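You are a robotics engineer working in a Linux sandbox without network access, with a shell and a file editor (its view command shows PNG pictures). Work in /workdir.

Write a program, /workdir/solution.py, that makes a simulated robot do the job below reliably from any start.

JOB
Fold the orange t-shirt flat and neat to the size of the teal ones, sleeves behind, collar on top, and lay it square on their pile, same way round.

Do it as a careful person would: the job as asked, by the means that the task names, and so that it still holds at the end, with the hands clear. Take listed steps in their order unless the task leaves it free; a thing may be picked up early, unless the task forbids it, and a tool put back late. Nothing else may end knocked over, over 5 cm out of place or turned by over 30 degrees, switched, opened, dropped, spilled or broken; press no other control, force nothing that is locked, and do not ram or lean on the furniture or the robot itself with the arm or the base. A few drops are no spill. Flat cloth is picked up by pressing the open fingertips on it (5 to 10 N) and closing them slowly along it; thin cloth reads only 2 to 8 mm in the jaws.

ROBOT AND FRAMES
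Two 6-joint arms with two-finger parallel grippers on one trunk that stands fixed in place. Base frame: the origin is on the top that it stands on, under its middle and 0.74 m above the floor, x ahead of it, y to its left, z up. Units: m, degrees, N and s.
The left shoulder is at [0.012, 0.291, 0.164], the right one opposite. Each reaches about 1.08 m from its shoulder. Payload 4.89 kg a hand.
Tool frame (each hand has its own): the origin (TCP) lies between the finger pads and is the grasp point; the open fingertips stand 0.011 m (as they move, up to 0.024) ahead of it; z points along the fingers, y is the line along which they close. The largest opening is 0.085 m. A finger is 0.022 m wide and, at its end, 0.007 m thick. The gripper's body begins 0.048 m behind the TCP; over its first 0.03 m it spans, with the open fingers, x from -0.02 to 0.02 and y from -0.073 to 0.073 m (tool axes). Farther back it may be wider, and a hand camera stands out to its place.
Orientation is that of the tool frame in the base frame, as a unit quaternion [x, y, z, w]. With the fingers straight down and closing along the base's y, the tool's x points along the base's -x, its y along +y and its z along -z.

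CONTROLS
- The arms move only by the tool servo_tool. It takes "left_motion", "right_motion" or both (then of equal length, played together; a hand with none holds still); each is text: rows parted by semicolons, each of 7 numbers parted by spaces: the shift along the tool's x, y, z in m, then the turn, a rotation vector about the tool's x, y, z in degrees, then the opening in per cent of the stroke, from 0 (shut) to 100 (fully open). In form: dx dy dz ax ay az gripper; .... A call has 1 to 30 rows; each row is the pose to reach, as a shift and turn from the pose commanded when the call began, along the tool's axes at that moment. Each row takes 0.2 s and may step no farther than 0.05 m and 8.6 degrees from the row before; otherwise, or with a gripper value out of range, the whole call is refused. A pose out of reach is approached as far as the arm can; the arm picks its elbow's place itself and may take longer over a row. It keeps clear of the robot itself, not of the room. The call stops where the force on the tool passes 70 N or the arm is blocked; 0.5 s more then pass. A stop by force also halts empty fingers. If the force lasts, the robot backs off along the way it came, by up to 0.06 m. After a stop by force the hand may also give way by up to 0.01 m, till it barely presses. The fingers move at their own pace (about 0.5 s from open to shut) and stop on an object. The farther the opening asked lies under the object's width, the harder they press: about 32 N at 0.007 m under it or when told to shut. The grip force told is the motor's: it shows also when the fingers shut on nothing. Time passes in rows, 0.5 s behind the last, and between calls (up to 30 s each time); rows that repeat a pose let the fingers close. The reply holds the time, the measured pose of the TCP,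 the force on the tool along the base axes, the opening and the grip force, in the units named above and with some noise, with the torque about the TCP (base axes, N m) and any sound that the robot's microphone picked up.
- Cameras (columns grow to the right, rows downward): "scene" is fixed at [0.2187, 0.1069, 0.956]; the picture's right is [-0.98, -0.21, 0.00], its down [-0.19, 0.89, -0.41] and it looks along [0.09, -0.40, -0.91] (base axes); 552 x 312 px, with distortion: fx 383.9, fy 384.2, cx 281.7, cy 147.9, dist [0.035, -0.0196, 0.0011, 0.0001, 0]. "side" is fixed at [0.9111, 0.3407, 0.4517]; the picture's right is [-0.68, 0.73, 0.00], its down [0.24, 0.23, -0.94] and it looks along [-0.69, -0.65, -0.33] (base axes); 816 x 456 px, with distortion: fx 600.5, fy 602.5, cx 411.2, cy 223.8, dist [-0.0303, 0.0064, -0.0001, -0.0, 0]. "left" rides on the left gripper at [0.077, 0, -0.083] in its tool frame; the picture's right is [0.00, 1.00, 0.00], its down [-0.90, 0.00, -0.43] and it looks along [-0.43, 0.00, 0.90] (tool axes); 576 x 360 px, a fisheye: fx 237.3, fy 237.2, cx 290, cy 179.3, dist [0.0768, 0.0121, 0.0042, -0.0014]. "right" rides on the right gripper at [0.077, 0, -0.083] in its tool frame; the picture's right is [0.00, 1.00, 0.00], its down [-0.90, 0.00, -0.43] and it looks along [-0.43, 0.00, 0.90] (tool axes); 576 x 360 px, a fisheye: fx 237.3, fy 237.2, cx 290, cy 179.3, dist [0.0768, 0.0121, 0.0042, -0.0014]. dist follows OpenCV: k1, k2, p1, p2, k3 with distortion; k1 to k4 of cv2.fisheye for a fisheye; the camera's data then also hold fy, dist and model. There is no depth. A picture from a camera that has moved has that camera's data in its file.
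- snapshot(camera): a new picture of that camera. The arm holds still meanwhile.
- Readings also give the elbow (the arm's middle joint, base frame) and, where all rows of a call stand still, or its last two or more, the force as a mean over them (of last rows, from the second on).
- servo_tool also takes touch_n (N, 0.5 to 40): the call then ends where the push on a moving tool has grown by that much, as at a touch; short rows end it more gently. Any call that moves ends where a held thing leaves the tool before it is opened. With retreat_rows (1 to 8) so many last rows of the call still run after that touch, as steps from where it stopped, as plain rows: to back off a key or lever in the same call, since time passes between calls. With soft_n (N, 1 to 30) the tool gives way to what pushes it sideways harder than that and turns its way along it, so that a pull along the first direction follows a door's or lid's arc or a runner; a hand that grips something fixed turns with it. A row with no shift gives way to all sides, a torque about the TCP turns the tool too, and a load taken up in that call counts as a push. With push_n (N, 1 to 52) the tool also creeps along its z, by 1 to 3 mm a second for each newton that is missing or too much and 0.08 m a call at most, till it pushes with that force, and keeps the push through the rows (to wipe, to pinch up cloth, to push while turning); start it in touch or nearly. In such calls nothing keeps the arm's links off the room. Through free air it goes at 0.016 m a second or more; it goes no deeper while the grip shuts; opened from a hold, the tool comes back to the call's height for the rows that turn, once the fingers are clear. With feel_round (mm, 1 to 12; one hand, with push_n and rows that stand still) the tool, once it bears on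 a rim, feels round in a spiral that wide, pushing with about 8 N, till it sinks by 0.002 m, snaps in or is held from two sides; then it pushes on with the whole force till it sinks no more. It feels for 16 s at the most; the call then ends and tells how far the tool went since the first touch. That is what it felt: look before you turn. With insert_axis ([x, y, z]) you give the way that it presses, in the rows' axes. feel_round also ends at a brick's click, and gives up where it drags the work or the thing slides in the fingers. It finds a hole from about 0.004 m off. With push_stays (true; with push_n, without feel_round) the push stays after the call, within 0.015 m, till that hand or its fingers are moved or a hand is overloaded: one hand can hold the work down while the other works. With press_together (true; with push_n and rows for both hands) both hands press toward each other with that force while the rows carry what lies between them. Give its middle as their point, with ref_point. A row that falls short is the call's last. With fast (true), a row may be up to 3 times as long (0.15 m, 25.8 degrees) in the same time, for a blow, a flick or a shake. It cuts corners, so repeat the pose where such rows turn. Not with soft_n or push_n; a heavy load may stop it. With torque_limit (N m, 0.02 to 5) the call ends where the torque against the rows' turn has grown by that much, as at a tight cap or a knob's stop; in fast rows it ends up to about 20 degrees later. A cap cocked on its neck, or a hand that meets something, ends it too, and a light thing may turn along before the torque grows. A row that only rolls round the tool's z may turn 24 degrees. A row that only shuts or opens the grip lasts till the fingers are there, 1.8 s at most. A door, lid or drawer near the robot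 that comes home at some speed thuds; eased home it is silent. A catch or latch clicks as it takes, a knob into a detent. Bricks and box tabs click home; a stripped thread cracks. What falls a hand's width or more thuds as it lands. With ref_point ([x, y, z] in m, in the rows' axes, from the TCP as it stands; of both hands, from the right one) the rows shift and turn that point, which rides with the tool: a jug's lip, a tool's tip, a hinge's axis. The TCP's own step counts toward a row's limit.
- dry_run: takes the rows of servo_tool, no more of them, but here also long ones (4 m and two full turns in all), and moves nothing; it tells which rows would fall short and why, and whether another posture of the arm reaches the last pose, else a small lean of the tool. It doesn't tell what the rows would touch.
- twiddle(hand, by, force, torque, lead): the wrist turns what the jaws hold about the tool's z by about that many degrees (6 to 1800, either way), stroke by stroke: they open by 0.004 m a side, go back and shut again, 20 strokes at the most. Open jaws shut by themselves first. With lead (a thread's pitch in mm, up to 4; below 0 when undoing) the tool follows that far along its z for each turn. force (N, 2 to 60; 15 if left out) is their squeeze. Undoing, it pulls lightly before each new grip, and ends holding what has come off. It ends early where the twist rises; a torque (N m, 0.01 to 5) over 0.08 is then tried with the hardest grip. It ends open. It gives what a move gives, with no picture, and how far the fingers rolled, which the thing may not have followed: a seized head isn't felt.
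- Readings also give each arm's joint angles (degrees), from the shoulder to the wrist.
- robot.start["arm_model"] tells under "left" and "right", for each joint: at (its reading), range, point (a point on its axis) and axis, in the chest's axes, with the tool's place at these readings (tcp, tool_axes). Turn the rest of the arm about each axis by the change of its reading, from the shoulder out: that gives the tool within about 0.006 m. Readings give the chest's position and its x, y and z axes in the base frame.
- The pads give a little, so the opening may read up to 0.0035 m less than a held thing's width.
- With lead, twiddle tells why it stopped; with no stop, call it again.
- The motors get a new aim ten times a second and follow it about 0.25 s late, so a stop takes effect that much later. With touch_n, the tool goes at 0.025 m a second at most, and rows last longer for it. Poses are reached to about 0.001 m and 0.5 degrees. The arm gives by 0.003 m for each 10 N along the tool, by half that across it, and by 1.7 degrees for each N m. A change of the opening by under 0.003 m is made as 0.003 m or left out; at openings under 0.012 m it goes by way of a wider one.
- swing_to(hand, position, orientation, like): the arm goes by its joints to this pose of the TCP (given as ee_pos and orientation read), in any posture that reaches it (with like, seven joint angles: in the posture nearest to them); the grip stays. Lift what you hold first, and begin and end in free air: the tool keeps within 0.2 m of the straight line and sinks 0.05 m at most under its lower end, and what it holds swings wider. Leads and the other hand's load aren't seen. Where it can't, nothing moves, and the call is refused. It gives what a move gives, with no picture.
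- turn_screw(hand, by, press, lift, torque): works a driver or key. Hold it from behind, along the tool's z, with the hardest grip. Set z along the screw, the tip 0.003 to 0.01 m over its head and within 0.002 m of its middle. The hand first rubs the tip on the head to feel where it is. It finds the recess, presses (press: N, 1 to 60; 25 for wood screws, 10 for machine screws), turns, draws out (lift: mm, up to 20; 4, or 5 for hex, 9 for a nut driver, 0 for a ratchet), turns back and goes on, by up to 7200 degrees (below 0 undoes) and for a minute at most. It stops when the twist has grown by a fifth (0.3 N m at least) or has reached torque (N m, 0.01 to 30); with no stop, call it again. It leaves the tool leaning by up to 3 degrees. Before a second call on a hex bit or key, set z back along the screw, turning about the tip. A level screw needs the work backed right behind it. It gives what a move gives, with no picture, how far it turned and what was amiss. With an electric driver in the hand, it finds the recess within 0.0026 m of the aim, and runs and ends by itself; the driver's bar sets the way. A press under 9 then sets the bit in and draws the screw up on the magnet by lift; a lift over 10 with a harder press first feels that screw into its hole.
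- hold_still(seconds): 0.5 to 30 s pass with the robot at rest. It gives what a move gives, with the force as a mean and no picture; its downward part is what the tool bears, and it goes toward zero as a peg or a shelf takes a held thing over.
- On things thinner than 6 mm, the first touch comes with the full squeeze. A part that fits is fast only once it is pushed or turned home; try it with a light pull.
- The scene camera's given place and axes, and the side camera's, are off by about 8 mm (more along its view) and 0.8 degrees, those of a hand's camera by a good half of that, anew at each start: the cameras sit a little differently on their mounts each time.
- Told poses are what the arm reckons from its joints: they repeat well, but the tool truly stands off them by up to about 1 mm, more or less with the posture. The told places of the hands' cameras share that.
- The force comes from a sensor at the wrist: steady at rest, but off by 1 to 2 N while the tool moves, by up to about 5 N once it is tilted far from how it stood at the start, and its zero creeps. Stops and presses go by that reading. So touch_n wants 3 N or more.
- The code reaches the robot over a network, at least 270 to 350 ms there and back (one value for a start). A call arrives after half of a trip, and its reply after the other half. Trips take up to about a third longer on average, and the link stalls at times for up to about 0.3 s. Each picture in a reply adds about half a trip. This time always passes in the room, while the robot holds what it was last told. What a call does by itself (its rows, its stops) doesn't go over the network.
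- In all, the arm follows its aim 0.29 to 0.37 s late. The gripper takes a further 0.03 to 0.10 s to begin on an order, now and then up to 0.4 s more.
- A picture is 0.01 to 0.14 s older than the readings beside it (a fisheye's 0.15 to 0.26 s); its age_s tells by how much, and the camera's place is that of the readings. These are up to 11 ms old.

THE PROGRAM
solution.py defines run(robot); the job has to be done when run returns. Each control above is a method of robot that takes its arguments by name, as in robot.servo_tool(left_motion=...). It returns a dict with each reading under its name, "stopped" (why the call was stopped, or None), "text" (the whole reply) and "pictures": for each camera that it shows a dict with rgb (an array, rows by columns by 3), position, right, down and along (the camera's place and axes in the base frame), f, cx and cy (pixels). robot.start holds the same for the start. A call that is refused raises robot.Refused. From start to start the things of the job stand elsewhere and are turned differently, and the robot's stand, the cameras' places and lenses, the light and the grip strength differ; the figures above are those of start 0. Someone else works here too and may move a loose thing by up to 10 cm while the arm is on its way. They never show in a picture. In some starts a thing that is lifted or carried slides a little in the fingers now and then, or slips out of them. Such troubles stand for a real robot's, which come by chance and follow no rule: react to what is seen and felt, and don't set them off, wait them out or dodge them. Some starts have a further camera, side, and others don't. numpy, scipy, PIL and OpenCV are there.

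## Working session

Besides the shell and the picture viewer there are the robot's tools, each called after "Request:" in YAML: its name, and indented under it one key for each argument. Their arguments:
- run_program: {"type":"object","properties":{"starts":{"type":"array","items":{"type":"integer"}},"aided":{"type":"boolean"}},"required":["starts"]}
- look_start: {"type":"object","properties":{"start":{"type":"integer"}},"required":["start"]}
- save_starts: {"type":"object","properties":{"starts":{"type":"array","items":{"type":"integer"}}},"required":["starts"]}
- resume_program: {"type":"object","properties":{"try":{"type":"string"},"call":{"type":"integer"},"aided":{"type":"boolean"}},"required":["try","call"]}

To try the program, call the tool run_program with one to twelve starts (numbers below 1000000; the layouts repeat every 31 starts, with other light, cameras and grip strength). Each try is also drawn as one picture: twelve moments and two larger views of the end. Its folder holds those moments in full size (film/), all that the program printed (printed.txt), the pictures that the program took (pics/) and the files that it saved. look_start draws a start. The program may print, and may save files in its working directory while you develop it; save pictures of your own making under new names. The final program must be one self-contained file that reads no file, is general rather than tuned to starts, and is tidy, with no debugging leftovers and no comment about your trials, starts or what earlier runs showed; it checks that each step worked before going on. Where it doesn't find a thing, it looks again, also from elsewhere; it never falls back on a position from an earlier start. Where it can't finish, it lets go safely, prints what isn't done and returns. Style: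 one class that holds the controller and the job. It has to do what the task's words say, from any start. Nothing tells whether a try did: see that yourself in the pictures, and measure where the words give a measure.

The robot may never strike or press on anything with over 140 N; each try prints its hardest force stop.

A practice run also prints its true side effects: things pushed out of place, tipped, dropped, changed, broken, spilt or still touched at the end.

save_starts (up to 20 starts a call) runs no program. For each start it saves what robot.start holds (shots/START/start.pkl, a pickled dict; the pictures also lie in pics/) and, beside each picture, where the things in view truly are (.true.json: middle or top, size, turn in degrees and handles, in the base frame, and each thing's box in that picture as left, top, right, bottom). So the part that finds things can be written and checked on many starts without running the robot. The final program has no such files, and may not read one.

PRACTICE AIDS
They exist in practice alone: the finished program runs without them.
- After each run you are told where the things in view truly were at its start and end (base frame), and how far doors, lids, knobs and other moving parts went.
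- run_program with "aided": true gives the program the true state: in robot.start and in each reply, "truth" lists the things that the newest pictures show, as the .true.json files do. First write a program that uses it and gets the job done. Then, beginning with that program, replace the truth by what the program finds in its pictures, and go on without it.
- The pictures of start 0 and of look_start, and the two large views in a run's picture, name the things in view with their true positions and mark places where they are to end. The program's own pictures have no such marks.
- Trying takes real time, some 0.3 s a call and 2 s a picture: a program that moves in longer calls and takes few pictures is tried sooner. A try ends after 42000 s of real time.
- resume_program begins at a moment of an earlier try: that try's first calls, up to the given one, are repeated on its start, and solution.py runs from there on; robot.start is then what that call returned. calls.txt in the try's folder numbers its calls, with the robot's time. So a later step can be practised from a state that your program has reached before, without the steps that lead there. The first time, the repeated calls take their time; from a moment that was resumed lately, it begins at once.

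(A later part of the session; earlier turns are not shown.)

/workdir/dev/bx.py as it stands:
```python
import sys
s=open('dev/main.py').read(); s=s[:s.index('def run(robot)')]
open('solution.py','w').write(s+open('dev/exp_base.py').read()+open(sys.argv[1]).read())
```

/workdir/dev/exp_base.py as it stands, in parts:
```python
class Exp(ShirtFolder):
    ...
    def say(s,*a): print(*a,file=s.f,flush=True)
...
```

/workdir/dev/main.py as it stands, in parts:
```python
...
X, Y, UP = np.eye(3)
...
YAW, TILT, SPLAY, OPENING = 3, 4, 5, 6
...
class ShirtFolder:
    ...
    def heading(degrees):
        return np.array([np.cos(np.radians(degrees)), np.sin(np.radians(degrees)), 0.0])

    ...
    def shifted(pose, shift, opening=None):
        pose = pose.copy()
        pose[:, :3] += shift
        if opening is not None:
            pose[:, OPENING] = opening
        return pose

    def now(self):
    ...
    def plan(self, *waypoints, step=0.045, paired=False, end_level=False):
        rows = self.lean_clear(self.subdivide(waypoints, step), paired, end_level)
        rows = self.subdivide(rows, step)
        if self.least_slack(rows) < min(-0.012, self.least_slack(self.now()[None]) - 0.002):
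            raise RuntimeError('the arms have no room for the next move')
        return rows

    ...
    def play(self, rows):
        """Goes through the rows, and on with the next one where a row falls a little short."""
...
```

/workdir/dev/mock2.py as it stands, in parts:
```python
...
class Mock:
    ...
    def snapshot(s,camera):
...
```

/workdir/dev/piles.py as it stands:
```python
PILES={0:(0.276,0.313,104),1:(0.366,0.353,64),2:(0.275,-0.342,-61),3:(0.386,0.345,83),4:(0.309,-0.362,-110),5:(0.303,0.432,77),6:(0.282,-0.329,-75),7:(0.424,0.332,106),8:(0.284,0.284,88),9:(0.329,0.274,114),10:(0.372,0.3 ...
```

```bash
cd /workdir && sed -n 286,530p dev/main.py; cat dev/exp_base.py; cat dev/meas.py; cat dev/hub.py
```

```text
    def digest(self, picture, hand):
        """A picture with its layers: what is seen, the colour masks, and distances to their edges."""
        view = dict(picture, hand=hand, position=np.array(picture['position']),
                    axes=np.array([picture[axis] for axis in ('right', 'down', 'along')]))
        seen = self.unhidden(view)
        rgb = cv2.GaussianBlur(picture['rgb'].astype(np.float32), (0, 0), 0.8) + 2
        bright = rgb.sum(-1)
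        grey = seen & (np.ptp(rgb, axis=-1) < 0.1 * bright) & (bright > np.percentile(bright[seen], 30))
        if grey.any():
            white = np.median(rgb[grey], axis=0)
            rgb *= white.mean() / white
        red, green, blue = np.moveaxis(rgb / rgb.sum(-1, keepdims=True), -1, 0)
        warm = np.minimum(red - blue, 3 * (red - green))
        view['seen'] = seen.astype(np.float32)
        view['warm'] = (warm > 0.09).astype(np.float32)
        for colour, mask in (('orange', warm > 0.17), ('teal', green - red - (blue - green).clip(0) > 0.09)):
            mask = cv2.morphologyEx(mask.astype(np.uint8), cv2.MORPH_OPEN, np.ones((3, 3), np.uint8))
            mask = binary_fill_holes(mask).astype(np.uint8)
            view[colour] = mask.astype(np.float32)
            outside, inside = (cv2.distanceTransform(m, cv2.DIST_L2, 5) for m in (1 - mask, mask))
            view[colour + '_edge'] = cv2.GaussianBlur(outside - inside, (0, 0), 1).clip(-40, 40)
        view['orange_seen'] = view['seen']
        view['teal_seen'] = view['seen'] * (1 - cv2.dilate(view['orange'], np.ones((5, 5), np.uint8)))
        return view

    def look(self):
        return [self.digest(self.robot.snapshot(camera=name)['pictures'][name], hand)
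                for hand, name in enumerate(HANDS)]

    def plan_view(self, views, layer, z):
        """A layer of the views as seen from above, from 0 to 1, and which cells are known."""
        points = np.dstack([self.grid, np.full(self.grid.shape[:2], z)])
        total, weights = np.zeros((2, *points.shape[:2]))
        for view in views:
            seen = self.sample(view, layer + '_seen' if layer + '_seen' in view else 'seen', points) > 0.99
            weight = seen / np.linalg.norm(points - view['position'], axis=-1) ** 6
            total += weight * self.sample(view, layer, points)
            weights += weight
        return total / (weights + 1e-9), weights > 0

    def on_table(self):
        x, y = np.moveaxis(self.grid, -1, 0)
        return (x > 0) & (x < np.polyval(self.table_edge, y) - 0.005)

    def find_table_edge(self, views):
        """Where floor shows beyond the table, notes the edge and that no wall stands there."""
        warm, known = self.plan_view(views, 'warm', 0.0)
        x, y = np.moveaxis(self.grid, -1, 0)
        beyond = known & (x > 0.72) & (np.abs(y) < 0.35)
        if not beyond.any() or warm[beyond].mean() < 0.4:
            return
        table = known & ~binary_fill_holes(warm > 0.5) & (x < 0.72) & (np.abs(y) < 0.4)
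        columns = table.any(axis=0)
        self.table_edge = np.array(theilslopes((x * table).max(axis=0)[columns], y[0, columns])[:2])
        self.ahead = np.inf

    def place(self, shape, along, across):
        """Base-frame points, given along the shape from its collar and across from its middle."""
        return (np.array([shape['x'], shape['y'], shape['z']])
                + np.multiply.outer(along, self.heading(shape['angle']))
                + np.multiply.outer(across, self.heading(shape['angle'] + 90)))

    @staticmethod
    def extent(shape, along):
        """How far the shape shows to its plus and to its minus side at that distance from the collar."""
        share = -along / shape['length']
        return [shape[side + '_top'] + share * (shape[side + '_hem'] - shape[side + '_top'])
                for side in ('plus', 'minus')]

    def outline(self, shape):
        corners = np.vstack([self.PATTERN, self.PATTERN[-2::-1] * [1, -1]])
        run = np.r_[0, np.cumsum(np.linalg.norm(np.diff(corners, axis=0), axis=1))]
        steps = np.linspace(0, run[-1], 240, endpoint=False)
        along, across = (shape['scale'] * np.interp(steps, run, values) for values in corners.T)
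        along = along.clip(-shape['length'])
        plus, minus = self.extent(shape, along)
        return self.place(shape, along, across.clip(-minus, plus))

    def silhouette(self, shape):
        cells = (self.outline(shape)[:, :2] - self.grid[0, 0]) / self.CELL
        mask = np.zeros(self.grid.shape[:2], np.uint8)
        return cv2.fillPoly(mask, [np.int32(cells[:, ::-1] * 16)], 1, shift=4)

    def search(self, shape, colour, known, angles):
        """The shape put where it best covers the colour and has none of it round about."""
        picture = np.float32((colour - 0.5) * known)
        middle = np.array(picture.shape) // 2
        x, y = self.grid[tuple(middle)]
        best = (-np.inf, shape)
        for angle in angles:
            inside = self.silhouette(dict(shape, x=x, y=y, angle=angle))
            left, top, width, height = cv2.boundingRect(inside)
            kernel = 2 * np.float32(inside) - cv2.dilate(inside, np.ones((13, 13), np.uint8))
            top, left = max(top - 6, 0), left - 6
            kernel = kernel[top:top + height + 12, left:left + width + 12]
            pad = max(kernel.shape)
            scores = cv2.matchTemplate(np.pad(picture, pad), kernel, cv2.TM_CCORR)
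            cell = np.unravel_index(scores.argmax(), scores.shape)
            dx, dy = (np.array(cell) - pad - (top, left)) * self.CELL
            if scores[cell] > best[0]:
                best = (scores[cell], dict(shape, x=x + dx, y=y + dy, angle=angle))
        return best[1]

    def fit(self, shape, free, views, colour, calibrate=False):
        """The shape with its free values set so that its outline lies on the colour's edges.

        Near views count most, and an edge that shows the side of the pile is left out. To calibrate
        is to fit also how far each camera sits off its told place.
        """
        spread = [{'x': 0.1, 'y': 0.1, 'z': 0.002, 'angle': 20, 'scale': 0.1}.get(name, 0.03) for name in free]
        usual = [shape[name] for name in free]
        if calibrate:
            spread, usual = spread + [0.003, 0.003, 0.005, 0.005, 0.005, 0.005] * 2, usual + [0] * 12

        def adopt(steps):
            values = usual + (steps - 1) * spread
            if calibrate:
                self.mounts = values[len(free):].reshape(2, 2, 3)
            return dict(shape, **dict(zip(free, values)))

        def misfit(steps, weights):
            points = self.outline(adopt(steps))
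            offsets = [weight * self.sample(view, colour + '_edge', points) for view, weight in zip(views, weights)]
            return np.r_[np.arcsinh(np.concatenate(offsets)) / 2, steps - 1]

        steps = np.ones(len(spread))
        for _ in range(2):
            points, weights = self.outline(adopt(steps)), []
            outward = np.cross(UP, np.roll(points, -1, axis=0) - np.roll(points, 1, axis=0))
            for view in views:
                rays = points - view['position']
                usable = self.sample(view, colour + '_seen', points) > 0.99
                if colour == 'teal':
                    usable &= (rays * outward).sum(axis=1) > 0
                error = 0.0015 + 0.01 * np.linalg.norm(rays[:, :2], axis=1)
                weights.append(usable * np.linalg.norm(rays, axis=1) / view['f'] / error)
            steps = least_squares(misfit, steps, args=(weights,), diff_step=0.005, max_nfev=20).x
        return adopt(steps)

    def agreement(self, shape, colour, known):
        """Overlap of the shape with the patches of colour that touch it, from 0 to 1."""
        inside = self.silhouette(shape) > 0
        if (inside & known).sum() < 0.45 * inside.sum():
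            return 0.0
        parts = label((colour > 0.5) & known)[0]
        patches = binary_fill_holes(np.isin(parts, parts[inside & (parts > 0)]) | (inside & ~known))
        return (patches & inside & known).sum() / ((patches | inside) & known).sum()

    def distance(self, shape, other):
        return np.linalg.norm(self.outline(shape) - self.outline(other), axis=1).max()

    def track(self, shape, free, views, colour, any_way):
        """Finds the shape in the views: where it was, or else anywhere on the table."""
        cover, known = self.plan_view(views, colour, shape['z'])
        known &= self.on_table()
        near = self.fit(shape, free, views, colour)
        found = (self.agreement(near, cover, known), near)
        if found[0] < 0.9 or any_way:
            angles = shape['angle'] + (np.arange(0, 360, 6) if any_way else np.arange(-48, 49, 6))
            anywhere = self.fit(self.search(shape, cover, known, angles), free, views, colour)
            found = max(found, (self.agreement(anywhere, cover, known), anywhere), key=lambda f: f[0])
        return found

    def collar_mark(self, shape, views):
        """How much darker the collar's seams are than the cloth about them, in the nearest view."""
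        view = min(views, key=lambda v: np.linalg.norm(v['position'] - self.place(shape, -0.1, 0)))
        along, across = np.meshgrid(np.arange(-0.075, -0.025, 0.002), np.arange(-0.04, 0.04, 0.002))
        patch = self.sample(dict(view, green=np.float32(view['rgb'][..., 1])), 'green',
                            self.place(shape, along, across))
        detail = cv2.GaussianBlur(patch, (0, 0), 1.2) - cv2.GaussianBlur(patch, (0, 0), 4)
        return detail.std() / (patch.mean() + 1)

    def find_pile(self, views, whole=False):
        """Updates the pile from the views; with whole also its size, height and collar end."""
        first = self.pile is None
        free = ('x', 'y', 'angle')
        guess = dict(dict.fromkeys(self.CUTS, 0.09), x=0.4, y=0.0, z=0.031, angle=0, scale=1, length=0.22)
        match, pile = self.track(self.pile or guess, free, views, 'teal', first)
        if match < 0.65:
            return False
        if first or self.distance(pile, self.pile) > 0.015:
            self.pile_views = []
        self.pile_views = views + self.pile_views[:4]
        self.pile = self.fit(pile, free, self.pile_views, 'teal')
        if whole:
            x, y, _ = self.place(self.pile, -self.pile['length'], 0)
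            ways = [self.pile, dict(self.pile, x=x, y=y, angle=self.pile['angle'] + 180)]
            pile = max(ways, key=lambda way: self.collar_mark(way, views))
            pile = self.fit(dict(pile, z=guess['z']), free + self.CUTS + ('length', 'z'), self.pile_views, 'teal')
            self.pile = self.squared(pile)
        return True

    def squared(self, shape):
        """The shape with its axis along the middle between its sides, and these made parallel."""
        plus_hem, plus_top, minus_hem, minus_top = (shape[name] for name in self.CUTS)
        x, y, _ = self.place(shape, 0.0, (plus_top - minus_top) / 2)
        skew = np.degrees((plus_top - minus_top - plus_hem + minus_hem) / 2 / shape['length'])
        half = (plus_hem + plus_top + minus_hem + minus_top) / 4
        return dict(shape, x=x, y=y, angle=shape['angle'] + skew, **dict.fromkeys(self.CUTS, half))

    def model(self, stage):
        """The shape that the shirt has at a stage, lying where it was seen last."""
        shape = dict(self.shirt or dict(x=0.3, y=0.0, angle=0.0, scale=1.0))
        shape.update(dict.fromkeys(self.CUTS, 1.0), length=-self.PATTERN[0, 0] * shape['scale'], z=0.004)
        for name in self.STAGES[stage]:
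            shape[name] = self.pile[name]
            shape['z'] += 0.001
        return shape

    def find_shirt(self, views, stage):
        """Updates the shirt from the views, if they show it at this stage."""
        first, known_stage = self.shirt is None, stage == self.stage
        free = ('x', 'y', 'angle') + self.STAGES[stage]
        match, shirt = self.track(self.shirt if known_stage else self.model(stage), free, views, 'orange', first)
        if match < 0.86 or any(abs(shirt[name] - self.pile[name]) > 0.04 for name in self.STAGES[stage]):
            return False
        if not known_stage or self.distance(shirt, self.shirt) > (0.025 if stage == 'open' else 0.012):
            self.shirt_views = []
        self.shirt_views = views + self.shirt_views[:4]
        if stage == 'open':
            shirt = self.fit(dict(shirt, length=1.0), free + ('scale',), self.shirt_views, 'orange', True)
            shirt['length'] = -self.PATTERN[0, 0] * shirt['scale']
        else:
            shirt = self.fit(self.squared(shirt) if stage == 'strip' else shirt, free, self.shirt_views, 'orange')
        self.shirt, self.stage = shirt, stage
        return True

    def lookouts(self):
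        """Poses from which the hands' cameras see the table, one after the other."""
        for x, left, right, z in ((0.4, 0.22, -0.22, 0.3), (0.44, 0.42, -0.42, 0.3), (0.45, 0.12, -0.12, 0.36),
                                  (0.45, 0.5, 0.0, 0.34), (0.45, 0.0, -0.5, 0.34)):
            yield self.pose([(x, left), (x, right)], z, opening=100)

    def survey(self):
        """Finds the table's edge, the pile and the open shirt."""
        first_views = self.look()
        for pose in self.lookouts():
            self.move(pose)
            views = self.look()
            if self.ahead == self.AHEAD:
                self.find_table_edge(views)
            if self.shirt is None and self.find_shirt(views, 'open'):
                self.shirt_views += first_views
            if self.pile is None:
                self.find_pile(views)

class Exp(ShirtFolder):
    def __init__(s,robot):
        st=robot.start; st.setdefault('arm_model',{h:dict(point=[[0.06,k*0.42,0.0]]) for h,k in zip(HANDS,SIDES)}); st.setdefault('chest position',[0,0,0.164])
        super().__init__(robot); s.openings=np.zeros(2); s.ahead=9; s.f=open('log.txt','w')
    def say(s,*a): print(*a,file=s.f,flush=True)
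    def probe(s,tag,cam='side'):
        r=s.robot.snapshot(camera=cam); T=[t for t in r['truth'] if 'orange' in t['name']]
        if not T: return s.say(tag,'unseen')
        T=T[0]; p=s.now(); m=p[:,:3].mean(0); v=s.heading(p[0,YAW]); u=s.heading(p[0,YAW]-90)
        rel=lambda q:'(%4.0f %4.0f %4.0f)'%tuple(1000*(np.array(q)-m)@k for k in (u,v,UP))
        s.say('%-10s t%.1f'%(tag,s.reading['t']),'hem',*map(rel,T['own_corners'][:2]),'slv',*map(rel,T['own_corners'][2:]),'neck',rel(T['neck']),'w',[s.reading[h+'_grip_width'] for h in HANDS])
import sys,re,os; sys.path.insert(0,'dev')
from cam import *
from piles import PILES
from scipy.ndimage import label,binary_fill_holes
# meas.py RUN : packet outline (mm) in the true pile frame, from the last picture above it; sheet in dev/a.png
ims=[]; res=0.001; H=0.16; A_=[]
D=sorted(glob.glob(f'runs/{sys.argv[1]}_start*'),key=lambda d:int(d.split('start')[1]))
for d in D:
    n=int(d.split('start')[1]); x,y,yaw=PILES[n%31]; a=np.radians(yaw+90); u=np.array([np.cos(a),np.sin(a),0]); v=np.cross([0,0,1],u); c=np.array([x,y,0.061])
    p=load(sorted(glob.glob(d+'/pics/*_'+('left' if y>0 else 'right')+'.png'))[-1])
    g=np.arange(H,-H,-res); A,B=np.meshgrid(g,g,indexing='ij'); P=c+A[...,None]*u+B[...,None]*v; P[...,2]=np.interp(A,[-0.1,0.06,0.11],[0.063,0.06,0.047])
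    U,V=project(p,P); im=cv2.remap(p['rgb'],U.astype(np.float32),V.astype(np.float32),cv2.INTER_CUBIC)
    f=cv2.GaussianBlur(im.astype(np.float32),(0,0),1)+2; f/=f.sum(-1,keepdims=True); w=f[...,0]-f[...,2]; rim=np.median(np.r_[w[:15].ravel(),w[:,:15].ravel()]); core=np.median(w[90:150,120:200])
    m=(w>rim+0.42*(core-rim))|((f[...,1]>0.42)&(f[...,2]<0.25)); m[200:250,95:225]=1
    m|=(im.min(-1)>1.12*np.median(im[265:300,40:280].min(-1)))&(np.abs(B)<0.075)&(A<-0.07)&(A>-0.108)
    m=cv2.morphologyEx(m.astype(np.uint8),cv2.MORPH_OPEN,np.ones((3,3))); L=label(m)[0]; m=binary_fill_holes(L==L[150,160])
    pts=np.c_[A[m],B[m]]*1000; hull=cv2.convexHull(pts.astype(np.float32)); (cu,cv_),(l,w_),an=cv2.minAreaRect(hull)
    if abs((an+90)%180-90)>45: l,w_,an=w_,l,an-90
    an=(an+90)%180-90; W=lambda a0:np.ptp(pts[np.abs(pts[:,0]-a0)<3,1])
    row=[pts[:,0].min(),pts[:,0].max(),pts[:,1].min(),pts[:,1].max(),l,w_,an,W(-65),W(0),W(60),100*m.sum()/(l*w_)]
    t=open(d+'/log.txt').read() if os.path.exists(d+'/log.txt') else ''; va=re.search(r'variant \d+ (.*)',t); R=re.search(r'RESULT \S+ top (\S+).*neck \[(\S+), (\S+)\]',t); ro=re.search(r'ROLL (\S+)',t)
    print('%6d L%-2d u %4.0f %3.0f v %4.0f %3.0f size %3.0fx%3.0f an %2.0f W %3.0f %3.0f %3.0f fill %2.0f'%(n,n%31,*row),*(['z%.0f neck %.0f %.0f'%tuple(1000*float(k) for k in R.groups())] if R else []),ro[1] if ro else '',re.sub("[{}' ]",'',va[1]) if va else ''); A_.append(row)
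    im=np.uint8(np.clip(im*(205/np.percentile(im[90:150,120:200,0],50)),0,255))
    cv2.rectangle(im,(int((H-0.0945)/res),int((H-0.1145)/res)),(int((H+0.0945)/res),int((H+0.1145)/res)),(0,0,255),1)
    cv2.putText(im,str(n),(22,32),0,0.55,(255,255,0),2); ims.append(im[15:-15,20:-20])
print('mean',np.round(np.mean(A_,0)))
cols=min(4,len(ims))
while len(ims)%cols: ims.append(ims[0]*0)
cv2.imwrite('dev/a.png',np.vstack([np.hstack(ims[i:i+cols]) for i in range(0,len(ims),cols)])[...,::-1])
import sys; sys.path.insert(0,'dev')
from mock2 import *
from piles import PILES
for n in PILES:
    m=Mock(n)
    if m.rev: continue
    f=ShirtFolder(m); f.pile=m.pile; f.ahead=np.inf; out=[]; f.GATHER=(5,11)
    near=int(f.pile['y']<0); u=f.heading(f.pile['angle']); v=np.cross(UP,u)
    for first in (0,10,20,30,40,50):
        f.FIRST=first; W=f.laying_way(); c,r,_=f.skeleton(near,W[1][near,None]); c=c[0,:17]-f.place(f.pile,0.,0.); r=r[:17]
        dv=(np.abs(c@v)-0.095).clip(0); ok=(dv<r)&(c[:,2]<0.25); front=(c@u-np.sqrt((r*r-dv*dv).clip(0)))[ok]
        out.append('%4.0f/%3.0f'%(1000*front.min() if ok.any() else 999,1000*f.least_slack(np.array(W[:2]))))
    print('%2d'%n,*out,f.why(np.array(W[:2]))[:3] if hasattr(f,'why') else '')
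```

Request:
resume_program:
  try: "018_start65818"
  call: 26
  aided: true

```text
start 65818: the program ran to its end; ended at 74 s after 21 calls; force stops 0; side effects: rainbow tee is still touched; picture: runs/019_start65818/film.png
truly, at the start (base frame, m): orange t-shirt middle [0.322, 0.004, 0.002], its own corners (two of the hem, then the upper outer ends) [[0.497, 0.229, 0.002], [0.164, 0.242, 0.002], [0.065, -0.1, 0.002], [0.568, -0.118, 0.002]], the middle of its top edge [0.314, -0.199, 0.002], 100% lying open; folded teal t-shirt middle [0.303, 0.432, 0.031], turned 77.0 degrees; folded teal t-shirt middle [0.307, 0.442, 0.01], turned 74.0 degrees
truly, at the end (base frame, m): orange t-shirt middle [0.394, 0.004, 0.009], its own corners (two of the hem, then the upper outer ends) [[0.41, 0.231, 0.002], [0.38, 0.232, 0.005], [0.447, -0.111, 0.008], [0.429, -0.11, 0.013]], the middle of its top edge [0.387, -0.194, 0.002], 49% lying open; folded teal t-shirt middle [0.303, 0.432, 0.031], turned 77.0 degrees; folded teal t-shirt middle [0.307, 0.442, 0.01], turned 74.0 degrees
```

```bash
cd /workdir && cat runs/019_start65818/log.txt
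```

```text
start hand (   0    0   26) hem ( 104  406    2) ( -53  406   12) slv (-148   58    3) (  17   58    1)
0 hand (  24    0   59) hem ( 104  404    2) ( -19  406    2) slv (-115   63    3) (  20   59    8)
2 hand (  70    0  100) hem ( 104  406    2) (  62  393   19) slv ( -40   68    2) (  67   60   47)
4 hand ( 114   -0  140) hem ( 104  406    2) ( 112  392   60) slv (  39   67    1) ( 114   59   60)
6 hand ( 159    0  178) hem ( 103  406    2) ( 165  392   99) slv ( 119   70   18) ( 131   58   24)
8 hand ( 166   -0  197) hem ( 103  406    2) ( 172  393  120) slv ( 144   63   30) ( 133   60   23)
10 hand ( 135    1  165) hem ( 105  404    2) ( 147  392   71) slv ( 148   61    8) ( 133   60   18)
12 hand ( 105   -0  131) hem ( 104  402    2) ( 125  392   22) slv ( 148   63    5) ( 131   61   12)
14 hand (  73   -1   94) hem ( 104  402    2) ( 117  390   13) slv ( 148   63    5) ( 130   62   11)
16 hand (  35    0   55) hem ( 104  406    2) ( 101  401    8) slv ( 146   65    8) ( 127   64   12)
18 hand (   4    0   30) hem ( 104  406    2) (  74  406    5) slv ( 141   63    8) ( 123   64   13)
```

```bash
cd /workdir && cat > dev/x2.py <<'E'
def run(robot):
    s=Exp(robot); held=s.now(); far=X; width=0.181; leaning=held.copy(); leaning[:,TILT]=(-45,-20)
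    def probe(tag):
        r=robot.snapshot(camera='side'); T=[t for t in r['truth'] if 'orange' in t['name']][0]; o=held[1,:3]*[1,1,0]
        f=lambda q:'(%4.0f %4.0f %4.0f)'%tuple(1000*(np.array(q)-o))
        s.say(tag,'hand',f(s.now()[1,:3]),'hem',*map(f,T['own_corners'][:2]),'slv',*map(f,T['own_corners'][2:]))
    W=[s.shifted(held+(leaning-held)*a/90,width*far+(width-0.01*a/90)*s.heading(a)[1]*UP-(width-0.01*min(1,a/45))*s.heading(a)[0]*far) for a in (15,30,45,60,75,90)]
    W+=[s.shifted(leaning,(width-0.015)*far+(width-0.01)*UP),s.shifted(leaning,0.09*far+np.outer((0.05,0.088),UP)),s.shifted(leaning,0.018*far+0.008*UP),s.shifted(leaning,0.003*far+0.004*UP)]
    rows=s.plan(*W,step=0.03); probe('start')
    for k in range(0,len(rows),2): s.play(rows[k:k+2]); probe(k)
E
python dev/bx.py dev/x2.py
```

```text
(no output)
```

Request:
resume_program:
  try: "018_start65818"
  call: 26
  aided: true

```text
start 65818: the program ran to its end; ended at 78 s after 25 calls; force stops 0; side effects: rainbow tee is still touched; picture: runs/020_start65818/film.png
truly, at the start (base frame, m): orange t-shirt middle [0.322, 0.004, 0.002], its own corners (two of the hem, then the upper outer ends) [[0.497, 0.229, 0.002], [0.164, 0.242, 0.002], [0.065, -0.1, 0.002], [0.568, -0.118, 0.002]], the middle of its top edge [0.314, -0.199, 0.002], 100% lying open; folded teal t-shirt middle [0.303, 0.432, 0.031], turned 77.0 degrees; folded teal t-shirt middle [0.307, 0.442, 0.01], turned 74.0 degrees
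truly, at the end (base frame, m): orange t-shirt middle [0.39, 0.004, 0.008], its own corners (two of the hem, then the upper outer ends) [[0.42, 0.233, 0.002], [0.381, 0.233, 0.006], [0.432, -0.11, 0.005], [0.314, -0.106, 0.001]], the middle of its top edge [0.386, -0.195, 0.002], 49% lying open; folded teal t-shirt middle [0.303, 0.432, 0.031], turned 77.0 degrees; folded teal t-shirt middle [0.307, 0.442, 0.01], turned 74.0 degrees
```

```bash
cd /workdir && cat runs/020_start65818/log.txt; ls runs/020_start65818/pics | tail -20; cat dev/sidef.py
```

```text
start hand (   0    0   26) hem ( 104  406    2) ( -53  406   12) slv (-148   58    3) (  17   58    1)
0 hand (   8    0   70) hem ( 104  406    2) ( -21  406    2) slv (-121   66    3) (  18   59    1)
2 hand (  31    0  116) hem ( 103  404    2) (  28  395   34) slv ( -61   66    1) (  18   59    1)
4 hand (  60    0  151) hem ( 103  404    2) (  67  394   69) slv (  -8   72    4) (  18   59    3)
6 hand (  96    0  177) hem ( 103  404    2) ( 105  391   98) slv (  63   64   11) (  18   59    1)
8 hand ( 137   -0  193) hem ( 102  406    2) ( 149  391  114) slv ( 126   61   23) (  18   59    1)
10 hand ( 181   -1  198) hem ( 115  410    2) ( 188  391  121) slv ( 156   62   31) (  23   66    2)
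12 hand ( 151    0  180) hem ( 115  408    2) ( 165  391   96) slv ( 140   60   11) (  23   66    2)
14 hand ( 121    0  147) hem ( 116  406    2) ( 139  389   48) slv ( 141   61    5) (  23   66    2)
16 hand (  90    0  115) hem ( 116  406    2) ( 120  390   11) slv ( 141   62    4) (  23   66    2)
18 hand (  54    0   74) hem ( 116  406    2) ( 104  399    2) slv ( 140   63    4) (  23   67    2)
20 hand (  19    0   34) hem ( 114  408    2) (  88  406    6) slv ( 140   64    5) (  22   68    1)
22 hand (   3   -0   30) hem ( 114  408    2) (  75  408    6) slv ( 126   64    5) (   8   68    1)
043_side.json
043_side.png
045_side.json
045_side.png
048_side.json
048_side.png
050_side.json
050_side.png
052_side.json
052_side.png
055_side.json
055_side.png
057_side.json
057_side.png
059_side.json
059_side.png
062_side.json
062_side.png
064_side.json
064_side.png
import sys,re; sys.path.insert(0,'dev')
from cam import *
ims=[]
for n in sys.argv[2:]:
    d=f'runs/{sys.argv[1]}_start{n}'; m=re.search(r'PILE (\S+) (\S+) (\S+) (\S+)',open(d+'/log.txt').read()); F=sorted(glob.glob(d+'/pics/*_side.png'))
    if not m or len(F)<2: continue
    c=np.array([float(m[1]),float(m[2]),0.045]); p=load(F[1]); u,v=project(p,c); r=int(0.17*p['f']/np.linalg.norm(c-p['position']))
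    im=cv2.resize(cv2.getRectSubPix(p['rgb'],(2*r,int(1.25*r)),(float(u),float(v))),(400,250),interpolation=cv2.INTER_CUBIC); cv2.putText(im,n,(5,20),0,0.7,(255,255,0),2); ims.append(im)
while len(ims)%3: ims.append(ims[0]*0)
cv2.imwrite('dev/a.png',np.vstack([np.hstack(ims[i:i+3]) for i in range(0,len(ims),3)])[...,::-1])
```

```bash
cd /workdir && cat > dev/x2.py <<'E'
def run(robot):
    s=Exp(robot); held=s.now(); far=X; width=0.181; leaning=held.copy(); leaning[:,TILT]=(-45,-20)
    def probe(tag):
        r=robot.snapshot(camera='side'); T=[t for t in r['truth'] if 'orange' in t['name']][0]; o=held[1,:3]*[1,1,0]
        f=lambda q:'(%4.0f %4.0f %4.0f)'%tuple(1000*(np.array(q)-o))
        s.say(tag,'hand',f(s.now()[1,:3]),'hem',*map(f,T['own_corners'][:2]),'slv',*map(f,T['own_corners'][2:]))
    top=(width-0.018)*UP
    W=[s.shifted(held,0.01*far+0.04*UP),s.shifted((held+leaning)/2,0.05*far+0.11*UP),s.shifted(leaning,0.11*far+top-0.012*UP),s.shifted(leaning,width*far+top),s.shifted(leaning,(width-0.015)*far+top)]
    W+=[s.shifted(leaning,0.09*far+np.outer((0.05,0.088),UP)),s.shifted(leaning,0.018*far+0.008*UP),s.shifted(leaning,0.003*far+0.004*UP)]
    rows=s.plan(*W,step=0.03); probe('start')
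    for k in range(0,len(rows),3): s.play(rows[k:k+3]); probe(k)
E
python dev/bx.py dev/x2.py
```

```text
(no output)
```

Request:
resume_program:
  try: "018_start65818"
  call: 26
  aided: true

```text
start 65818: the program ran to its end; ended at 72 s after 17 calls; force stops 0; side effects: rainbow tee is still touched; picture: runs/021_start65818/film.png
truly, at the start (base frame, m): orange t-shirt middle [0.322, 0.004, 0.002], its own corners (two of the hem, then the upper outer ends) [[0.497, 0.229, 0.002], [0.164, 0.242, 0.002], [0.065, -0.1, 0.002], [0.568, -0.118, 0.002]], the middle of its top edge [0.314, -0.199, 0.002], 100% lying open; folded teal t-shirt middle [0.303, 0.432, 0.031], turned 77.0 degrees; folded teal t-shirt middle [0.307, 0.442, 0.01], turned 74.0 degrees
truly, at the end (base frame, m): orange t-shirt middle [0.389, 0.003, 0.009], its own corners (two of the hem, then the upper outer ends) [[0.404, 0.23, 0.002], [0.381, 0.231, 0.003], [0.442, -0.11, 0.005], [0.317, -0.112, 0.001]], the middle of its top edge [0.387, -0.195, 0.002], 48% lying open; folded teal t-shirt middle [0.303, 0.432, 0.031], turned 77.0 degrees; folded teal t-shirt middle [0.307, 0.442, 0.01], turned 74.0 degrees
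```

```bash
cd /workdir && cat runs/021_start65818/log.txt; python dev/hub.py; cat dev/mock2.py | head -80; cat dev/piles.py
```

```text
start hand (   0    0   26) hem ( 104  406    2) ( -53  406   12) slv (-148   58    3) (  17   58    1)
0 hand (  20   -0   81) hem ( 104  406    2) (   4  398    2) slv (-101   70    3) (  18   59    1)
3 hand (  49    0  137) hem ( 104  404    2) (  57  395   55) slv ( -25   69    1) (  18   59    1)
6 hand (  96    0  167) hem ( 104  404    2) ( 112  392   89) slv (  49   74   12) (  18   59    1)
9 hand ( 157   -1  185) hem ( 101  406    2) ( 168  391  108) slv ( 143   62   16) (  18   60    1)
12 hand ( 151    0  175) hem ( 101  406    2) ( 164  391   89) slv ( 144   61    8) (  18   61    2)
15 hand ( 105   -1  129) hem ( 101  402    2) ( 117  391   22) slv ( 143   63    5) (  19   61    2)
18 hand (  54    0   75) hem ( 101  403    2) ( 107  391   10) slv ( 143   64    5) (  19   62    2)
21 hand (   3    0   30) hem (  98  404    2) (  75  406    3) slv ( 136   64    5) (  11   62    1)
 0  -45/-107  -20/-109  -11/-80   -6/-42   -3/ -4   -1/ -2 
 1   21/ -8   64/  4   86/ 16   95/ 16  102/ 16  107/ 16 
 3   67/-35   82/ -5   93/ 16  101/ 16  108/ 16  112/ 16 
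 5  -94/-63  -77/-42  -33/-25   -4/-14   15/ -8   21/ -6 
 7  156/-41  156/  2  156/ 16  156/ 16  156/ 16  156/ 16 
 8  -15/-127    7/-108   18/-70   25/-25   29/ 16   32/ 16 
 9   86/-122   70/-87   61/-49   55/ -9   50/ 16   46/ 16 
10  106/-91  100/-51   96/ -9   93/ 16   91/ 16   90/ 16 
11  -16/-10    9/ -8   33/ 15   53/ 16   60/ 16   66/ 16 
12   54/-73   69/-39   80/  4   87/ 16   92/ 16   96/ 16 
13   87/-14  108/ 16  125/ 16  131/ 16  136/ 16  140/ 16 
14  -70/-40  -50/-64  -25/-43   -2/ -6   15/ 16   22/ 16 
15  -52/-60  -18/-36   -2/-22    7/  8   12/ 16   16/ 16 
16   49/-75   54/-45   57/ -9   59/ 16   60/ 16   61/ 16 
17  -68/-37  -47/-31  -19/-19    9/ 12   20/ 16   27/ 16 
18   86/ 11   98/ 16  107/ 16  112/ 16  117/ 16  120/ 14 
19  -94/-89  -54/-77  -32/-69  -19/-36  -11/  3   -6/  8 
# synthetic robot + renderer for main.py
import sys,time,pickle,json,traceback; sys.path.insert(0,'dev')
from main import *
from t1 import truth0,frame0
class Mock:
    class Refused(Exception): pass
    def __init__(s,n,pile=None):
        s.start=pickle.load(open(f'shots/{n}/start.pkl','rb')); s.st=dict(s.start); s.calls=0; s.snaps=0; s.F=ShirtFolder(s); s.pinches=0; s.hold=False; s.log=[]
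        o,u,v=frame0(n); t=o+0.447*u; s.shirt=dict(x=t[0],y=t[1],z=0.004,angle=np.degrees(np.arctan2(u[1],u[0])),scale=1,length=1,**dict.fromkeys(s.F.CUTS,1.0))
        from piles import PILES; q=pile or PILES[n]; T=dict(centre=[q[0],q[1],0.031],yaw=q[2]); a=T['yaw']+90; c=np.array(T['centre'])+0.11*s.F.heading(a); s.rev=c[1]<0
        s.pile=dict(x=c[0],y=c[1],z=0.031,angle=a,scale=1,length=0.221,**dict.fromkeys(s.F.CUTS,0.09)); s.rays={}
    def servo_tool(s,**kw):
        s.calls+=1
        for h in HANDS:
            rows=np.array([[float(x) for x in r.split()] for r in kw[h+'_motion'].split(';')]); assert len(rows)<=30
            prev=np.zeros(7)
            for r in rows:
                assert np.linalg.norm(r[:3]-prev[:3])<=0.05,r; assert np.degrees((Rotation.from_rotvec(prev[3:6],degrees=True).inv()*Rotation.from_rotvec(r[3:6],degrees=True)).magnitude())<=8.6; prev=r
            R=Rotation.from_quat(s.st[h+'_orientation']); s.st[h+'_ee_pos']=np.array(s.st[h+'_ee_pos'])+R.apply(r[:3]); s.st[h+'_orientation']=list((R*Rotation.from_rotvec(r[3:6],degrees=True)).as_quat()); s.st[h+'_grip_width']=max(r[6]*0.00085,0.0032)
        s.st['t']+=0.2*len(rows)+0.9; P=np.array([s.st[h+'_ee_pos'] for h in HANDS])
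        if 'push_n' in kw:
            s.pinches+=1; s.hold=True; F=s.F; rel=P-F.place(s.shirt,0.,0.); s.al=rel@F.heading(s.shirt['angle']); s.ac=rel@F.heading(s.shirt['angle']+90); s.log.append(np.round(np.c_[s.al,s.ac],3).tolist())
            for h in HANDS: s.st[h+'_ee_pos'][2]-=0.008
        elif s.hold and r[6]>10:
            s.hold=False; side='plus' if s.ac[0]>0 else 'minus'
            if s.pinches<3: s.shirt.update({side+'_hem':abs(s.ac[s.al.argmin()]),side+'_top':abs(s.ac[s.al.argmax()])},length=0.447)
            if s.pinches==1:
                a=90*np.sign(s.F.heading(s.shirt['angle'])[1]); k=s.al.argmax(); s.shirt.update(angle=a,x=P[k,0]-0.02-abs(s.ac[k]),y=P[k,1]-np.sign(a)*s.al[k])
            if s.pinches==3: s.shirt=dict(s.pile,z=0.06)
        return dict(s.st)
    def snapshot(s,camera):
        p=dict(s.start['pictures'][camera]); R=Rotation.from_quat(s.st[camera+'_orientation'])
        p['position']=s.st[camera+'_ee_pos']+R.apply([0.077,0,-0.083]); ax=R.apply([[0,1,0],[-0.902,0,-0.431],[-0.431,0,0.902]]); p['right'],p['down'],p['along']=ax; s.snaps+=1
        v=dict(p,hand=0,axes=ax); im=np.full(p['rgb'].shape,150,np.uint8)
        def poly(P,c):
            a,b,_=s.F.project(v,P); cv2.fillPoly(im,[np.int32(np.c_[a,b]*8)],c,cv2.LINE_AA,3)
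        rect=lambda x0,x1,y0,y1:np.vstack([np.linspace(a,b,60) for a,b in zip(*(lambda q:(q,np.roll(q,-1,0)))(np.array([(x0,y0,0),(x1,y0,0),(x1,y1,0),(x0,y1,0)])))])
        if not s.rev: poly(rect(0.6,1.5,-1.2,1.2),(150,110,90))
        poly(s.F.outline(s.pile),(30,140,140)); poly(s.F.place(s.pile,np.array([-.045,-.05,-.05,-.045]),np.array([-.03,-.03,.03,.03])),(15,90,90))
        if not s.hold: poly(s.F.outline(s.shirt),(200,100,40))
        p['rgb']=im; return dict(s.st,pictures={camera:p})
class F(ShirtFolder):
    def why(s,rows):
        out=[]
        for hand in (0,1):
            c,r,st=s.skeleton(hand,rows[:,hand]); mast=np.linspace((0.0, 0.0, 0.05), (-0.2, 0.0, 0.9), 18)
            room=dict(reach=0.8-st,behind=(c[...,0]-r).min(-1)-s.BEHIND,ahead=s.ahead-(c[...,0]+r).max(-1),own=s.gap(c[:,:17],r[:17],c[:,-21:],r[-21:])-0.05,mast=s.gap(c,r,mast,np.full(18,.025))-.025,other=s.gap(c,r,s.skeleton(1-hand,rows[:,1-hand])[0],r)-0.036)
            out+=[(round(float(v.min()),3),k,hand,int(v.argmin()),len(rows),np.round(rows[v.argmin(),hand,:6],2).tolist()) for k,v in room.items()]
        return min(out)
    def lean_clear(s,rows,*a):
        r=super().lean_clear(rows,*a)
        if s.least_slack(r)<-0.001: print('   ',[f.name for f in traceback.extract_stack()[-4:-3]],s.why(r))
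        return r
    def play(s,rows,**o):
        k=s.least_slack(rows)
        if 0: print('   slack %.3f in'%k,[f.name for f in traceback.extract_stack()[-4:-1]],np.round(rows[-1,:,:6],2).tolist())
        if s.robot.hold and s.robot.pinches==3 and rows[-1,0,2]<0.15 and rows[0,0,2]>0.2: print('  lay',[np.round(rows[k,:,4:6]).astype(int).tolist() for k in (0,len(rows)//2,-1)],end=' ')
        super().play(rows,**o)
if __name__=='__main__':
    for n in map(int,sys.argv[1:]):
        m=Mock(n); f=F(m); t=time.time()
        try: f.do_job(); e='ok'
        except RuntimeError as x: e=str(x)+str([q.name for q in traceback.extract_tb(x.__traceback__)])
        print(n,e,'t %.0f calls %d snaps %d cpu %.0f'%(m.st['t'],m.calls,m.snaps,time.time()-t))
PILES={0:(0.276,0.313,104),1:(0.366,0.353,64),2:(0.275,-0.342,-61),3:(0.386,0.345,83),4:(0.309,-0.362,-110),5:(0.303,0.432,77),6:(0.282,-0.329,-75),7:(0.424,0.332,106),8:(0.284,0.284,88),9:(0.329,0.274,114),10:(0.372,0.305,112),11:(0.346,0.378,79),12:(0.356,0.303,80),13:(0.406,0.34,76),14:(0.289,0.316,62),15:(0.305,0.378,108),16:(0.348,0.378,116),17:(0.307,0.355,69),18:(0.396,0.45,109),19:(0.269,0.324,91)}
```

```bash
cd /workdir && python dev/meas.py 016; python dev/meas.py 017; python dev/meas.py 018
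```

```text
  3100 L0  u -123 100 v  -98  96 size 223x194 an  0 W 172 186 192 fill 87 z83 neck 86 0  CLOSE_UP:5,PAT:1
  3322 L5  u -118 111 v  -96 103 size 227x198 an -3 W 173 187 197 fill 85 z78 neck 98 -1  CLOSE_UP:5,CLOSE_END:5,PAT:1
  3542 L8  u -116 114 v -103  98 size 230x201 an  0 W 178 187 199 fill 88 z83 neck 96 -8  CLOSE_UP:8,PAT:1
  3765 L14 u -119 101 v  -97  99 size 220x196 an  0 W 179 190 186 fill 89 z83 neck 96 0  CLOSE_UP:8,CLOSE_END:4
  3969 L1  u -116 115 v -110 106 size 229x216 an -1 W 184 200 212 fill 86 z79 neck 96 -5  CLOSE_UP:5,GRIP:0.05
  4188 L3  u -116 108 v  -93 103 size 224x196 an  0 W 171 187 195 fill 88 z77 neck 98 -2  CLOSE_UP:8,GRIP:0.05,PAT:1
  4409 L7  u -109 120 v -101 105 size 227x207 an  1 W 176 191 203 fill 88 z77 neck 104 -4  CLOSE_UP:11,GRIP:0.05
  4628 L9  u -113 115 v -100  99 size 228x199 an  0 W 174 185 196 fill 87 z77 neck 102 -8  CLOSE_UP:8,GRIP:0.056
  4847 L11 u -122 108 v  -99  98 size 229x197 an -1 W 178 190 196 fill 89 z76 neck 98 -11  CLOSE_UP:12,GRIP:0.056
  5065 L12 u -117 107 v -105 107 size 222x212 an  1 W 179 196 212 fill 81 z82 neck 97 -2  CLOSE_UP:3
  5272 L2  u -116 125 v -100  93 size 241x193 an  0 W 175 179 189 fill 89 z84 neck 108 -8  CLOSE_UP:5
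  5491 L4  u -124 118 v  -92  99 size 237x190 an  2 W 171 186 183 fill 89 z80 neck 107 10  CLOSE_UP:8
mean [-117.  112. -100.  100.  228.  200.    0.  176.  189.  197.   87.]
 31000 L0  u -121 109 v -100 104 size 228x203 an -3 W 176 189 201 fill 86 z77 neck 95 -13 25 
 32166 L19 u -119 104 v  -96 116 size 223x212 an  0 W 184 201 209 fill 86 z79 neck 91 -3 25 
 33309 L15 u -123 114 v -119  93 size 236x212 an  0 W 177 194 207 fill 84 z78 neck 97 -2 25 
 34455 L14 u -122 123 v -111 104 size 238x213 an -5 W 195 204 213 fill 90 z79 neck 100 -14 25 
 35593 L5  u -126 121 v -112  98 size 240x208 an -5 W 190 199 207 fill 89 z82 neck 102 -15 25 
 36752 L17 u -118 118 v -105 100 size 232x206 an -2 W 187 197 205 fill 90 z75 neck 102 -4 21 
 37888 L6  u -127 113 v  -98  90 size 241x187 an -2 W 170 183 184 fill 88 z77 neck 98 -8 16.5 
 39033 L4  u -119 131 v -104 100 size 247x204 an -1 W 180 190 202 fill 88 z82 neck 107 -9 16.5 
 40194 L18 u -122 114 v  -96 103 size 232x201 an  2 W 177 192 196 fill 88 z78 neck 105 -5 16.5 
 41339 L16 u -117 121 v -110  98 size 237x208 an -1 W 182 196 207 fill 89 z79 neck 108 -8 16.5 
 42480 L10 u -132 110 v -113 102 size 241x215 an  1 W 186 207 209 fill 85 z84 neck 100 2 25 ROLLS:(25,)
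 43630 L13 u -117 111 v -106 104 size 228x210 an  0 W 181 198 208 fill 86 z80 neck 95 -9 25 ROLLS:(25,)
mean [-122.  116. -106.  101.  235.  207.   -1.  182.  196.  204.   87.]
 62000 L0  u -119 105 v -105 105 size 221x211 an -3 W 180 200 206 fill 86 z83 neck 84 -11  GATHER:(4,16),SIDE_BEND:0.002
 63290 L19 u -114 116 v  -97 104 size 230x201 an  0 W 178 189 200 fill 89 z80 neck 95 -5  GATHER:(0,18)
 64556 L14 u -116 111 v -104  96 size 227x200 an  0 W 176 185 199 fill 87 z90 neck 105 6  GATHER:(6,16)
 65818 L5  u -117 106 v -109  81 size 223x190 an -1 W 167 181 186 fill 89 z84 neck 99 -12  GATHER:(4,14),SIDE_BEND:-0.002
 67085 L1  u -116 111 v -101  99 size 226x200 an -0 W 175 191 197 fill 86 z83 neck 96 -13  GATHER:(11,11)
 68358 L3  u -110 114 v  -96  88 size 224x184 an  0 W 177 183 182 fill 93 z82 neck 100 0  SIDE_BEND:0.002,FIRST:15
 69637 L11 u -109 114 v  -95  92 size 223x187 an  0 W 166 172 183 fill 87 z81 neck 102 -4  SIDE_BEND:-0.002
 70909 L12 u -104 120 v -107  82 size 222x189 an -1 W 165 175 188 fill 89 z79 neck 101 -5  GATHER:(10,18),SIDE_BEND:0.002
 72181 L13 u -115 107 v  -97  91 size 222x188 an  0 W 168 182 185 fill 85 z82 neck 95 -4  GRIP:0.04,SPLAYS:(-2,31)
 73447 L8  u -116 115 v -106 100 size 231x206 an  0 W 174 193 204 fill 86 z81 neck 98 -6  GATHER:(6,14),REST:0.6
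 74712 L2  u -125 120 v  -91  99 size 245x190 an  0 W 175 183 189 fill 90 z83 neck 104 5  GATHER:(7,7)
 75987 L6  u -125 117 v  -95  90 size 242x185 an  0 W 168 177 181 fill 89 z76 neck 106 -8  GATHER:(5,9),SIDE_BEND:-0.002
mean [-116.  113. -100.   94.  228.  194.   -0.  172.  184.  192.   88.]
```

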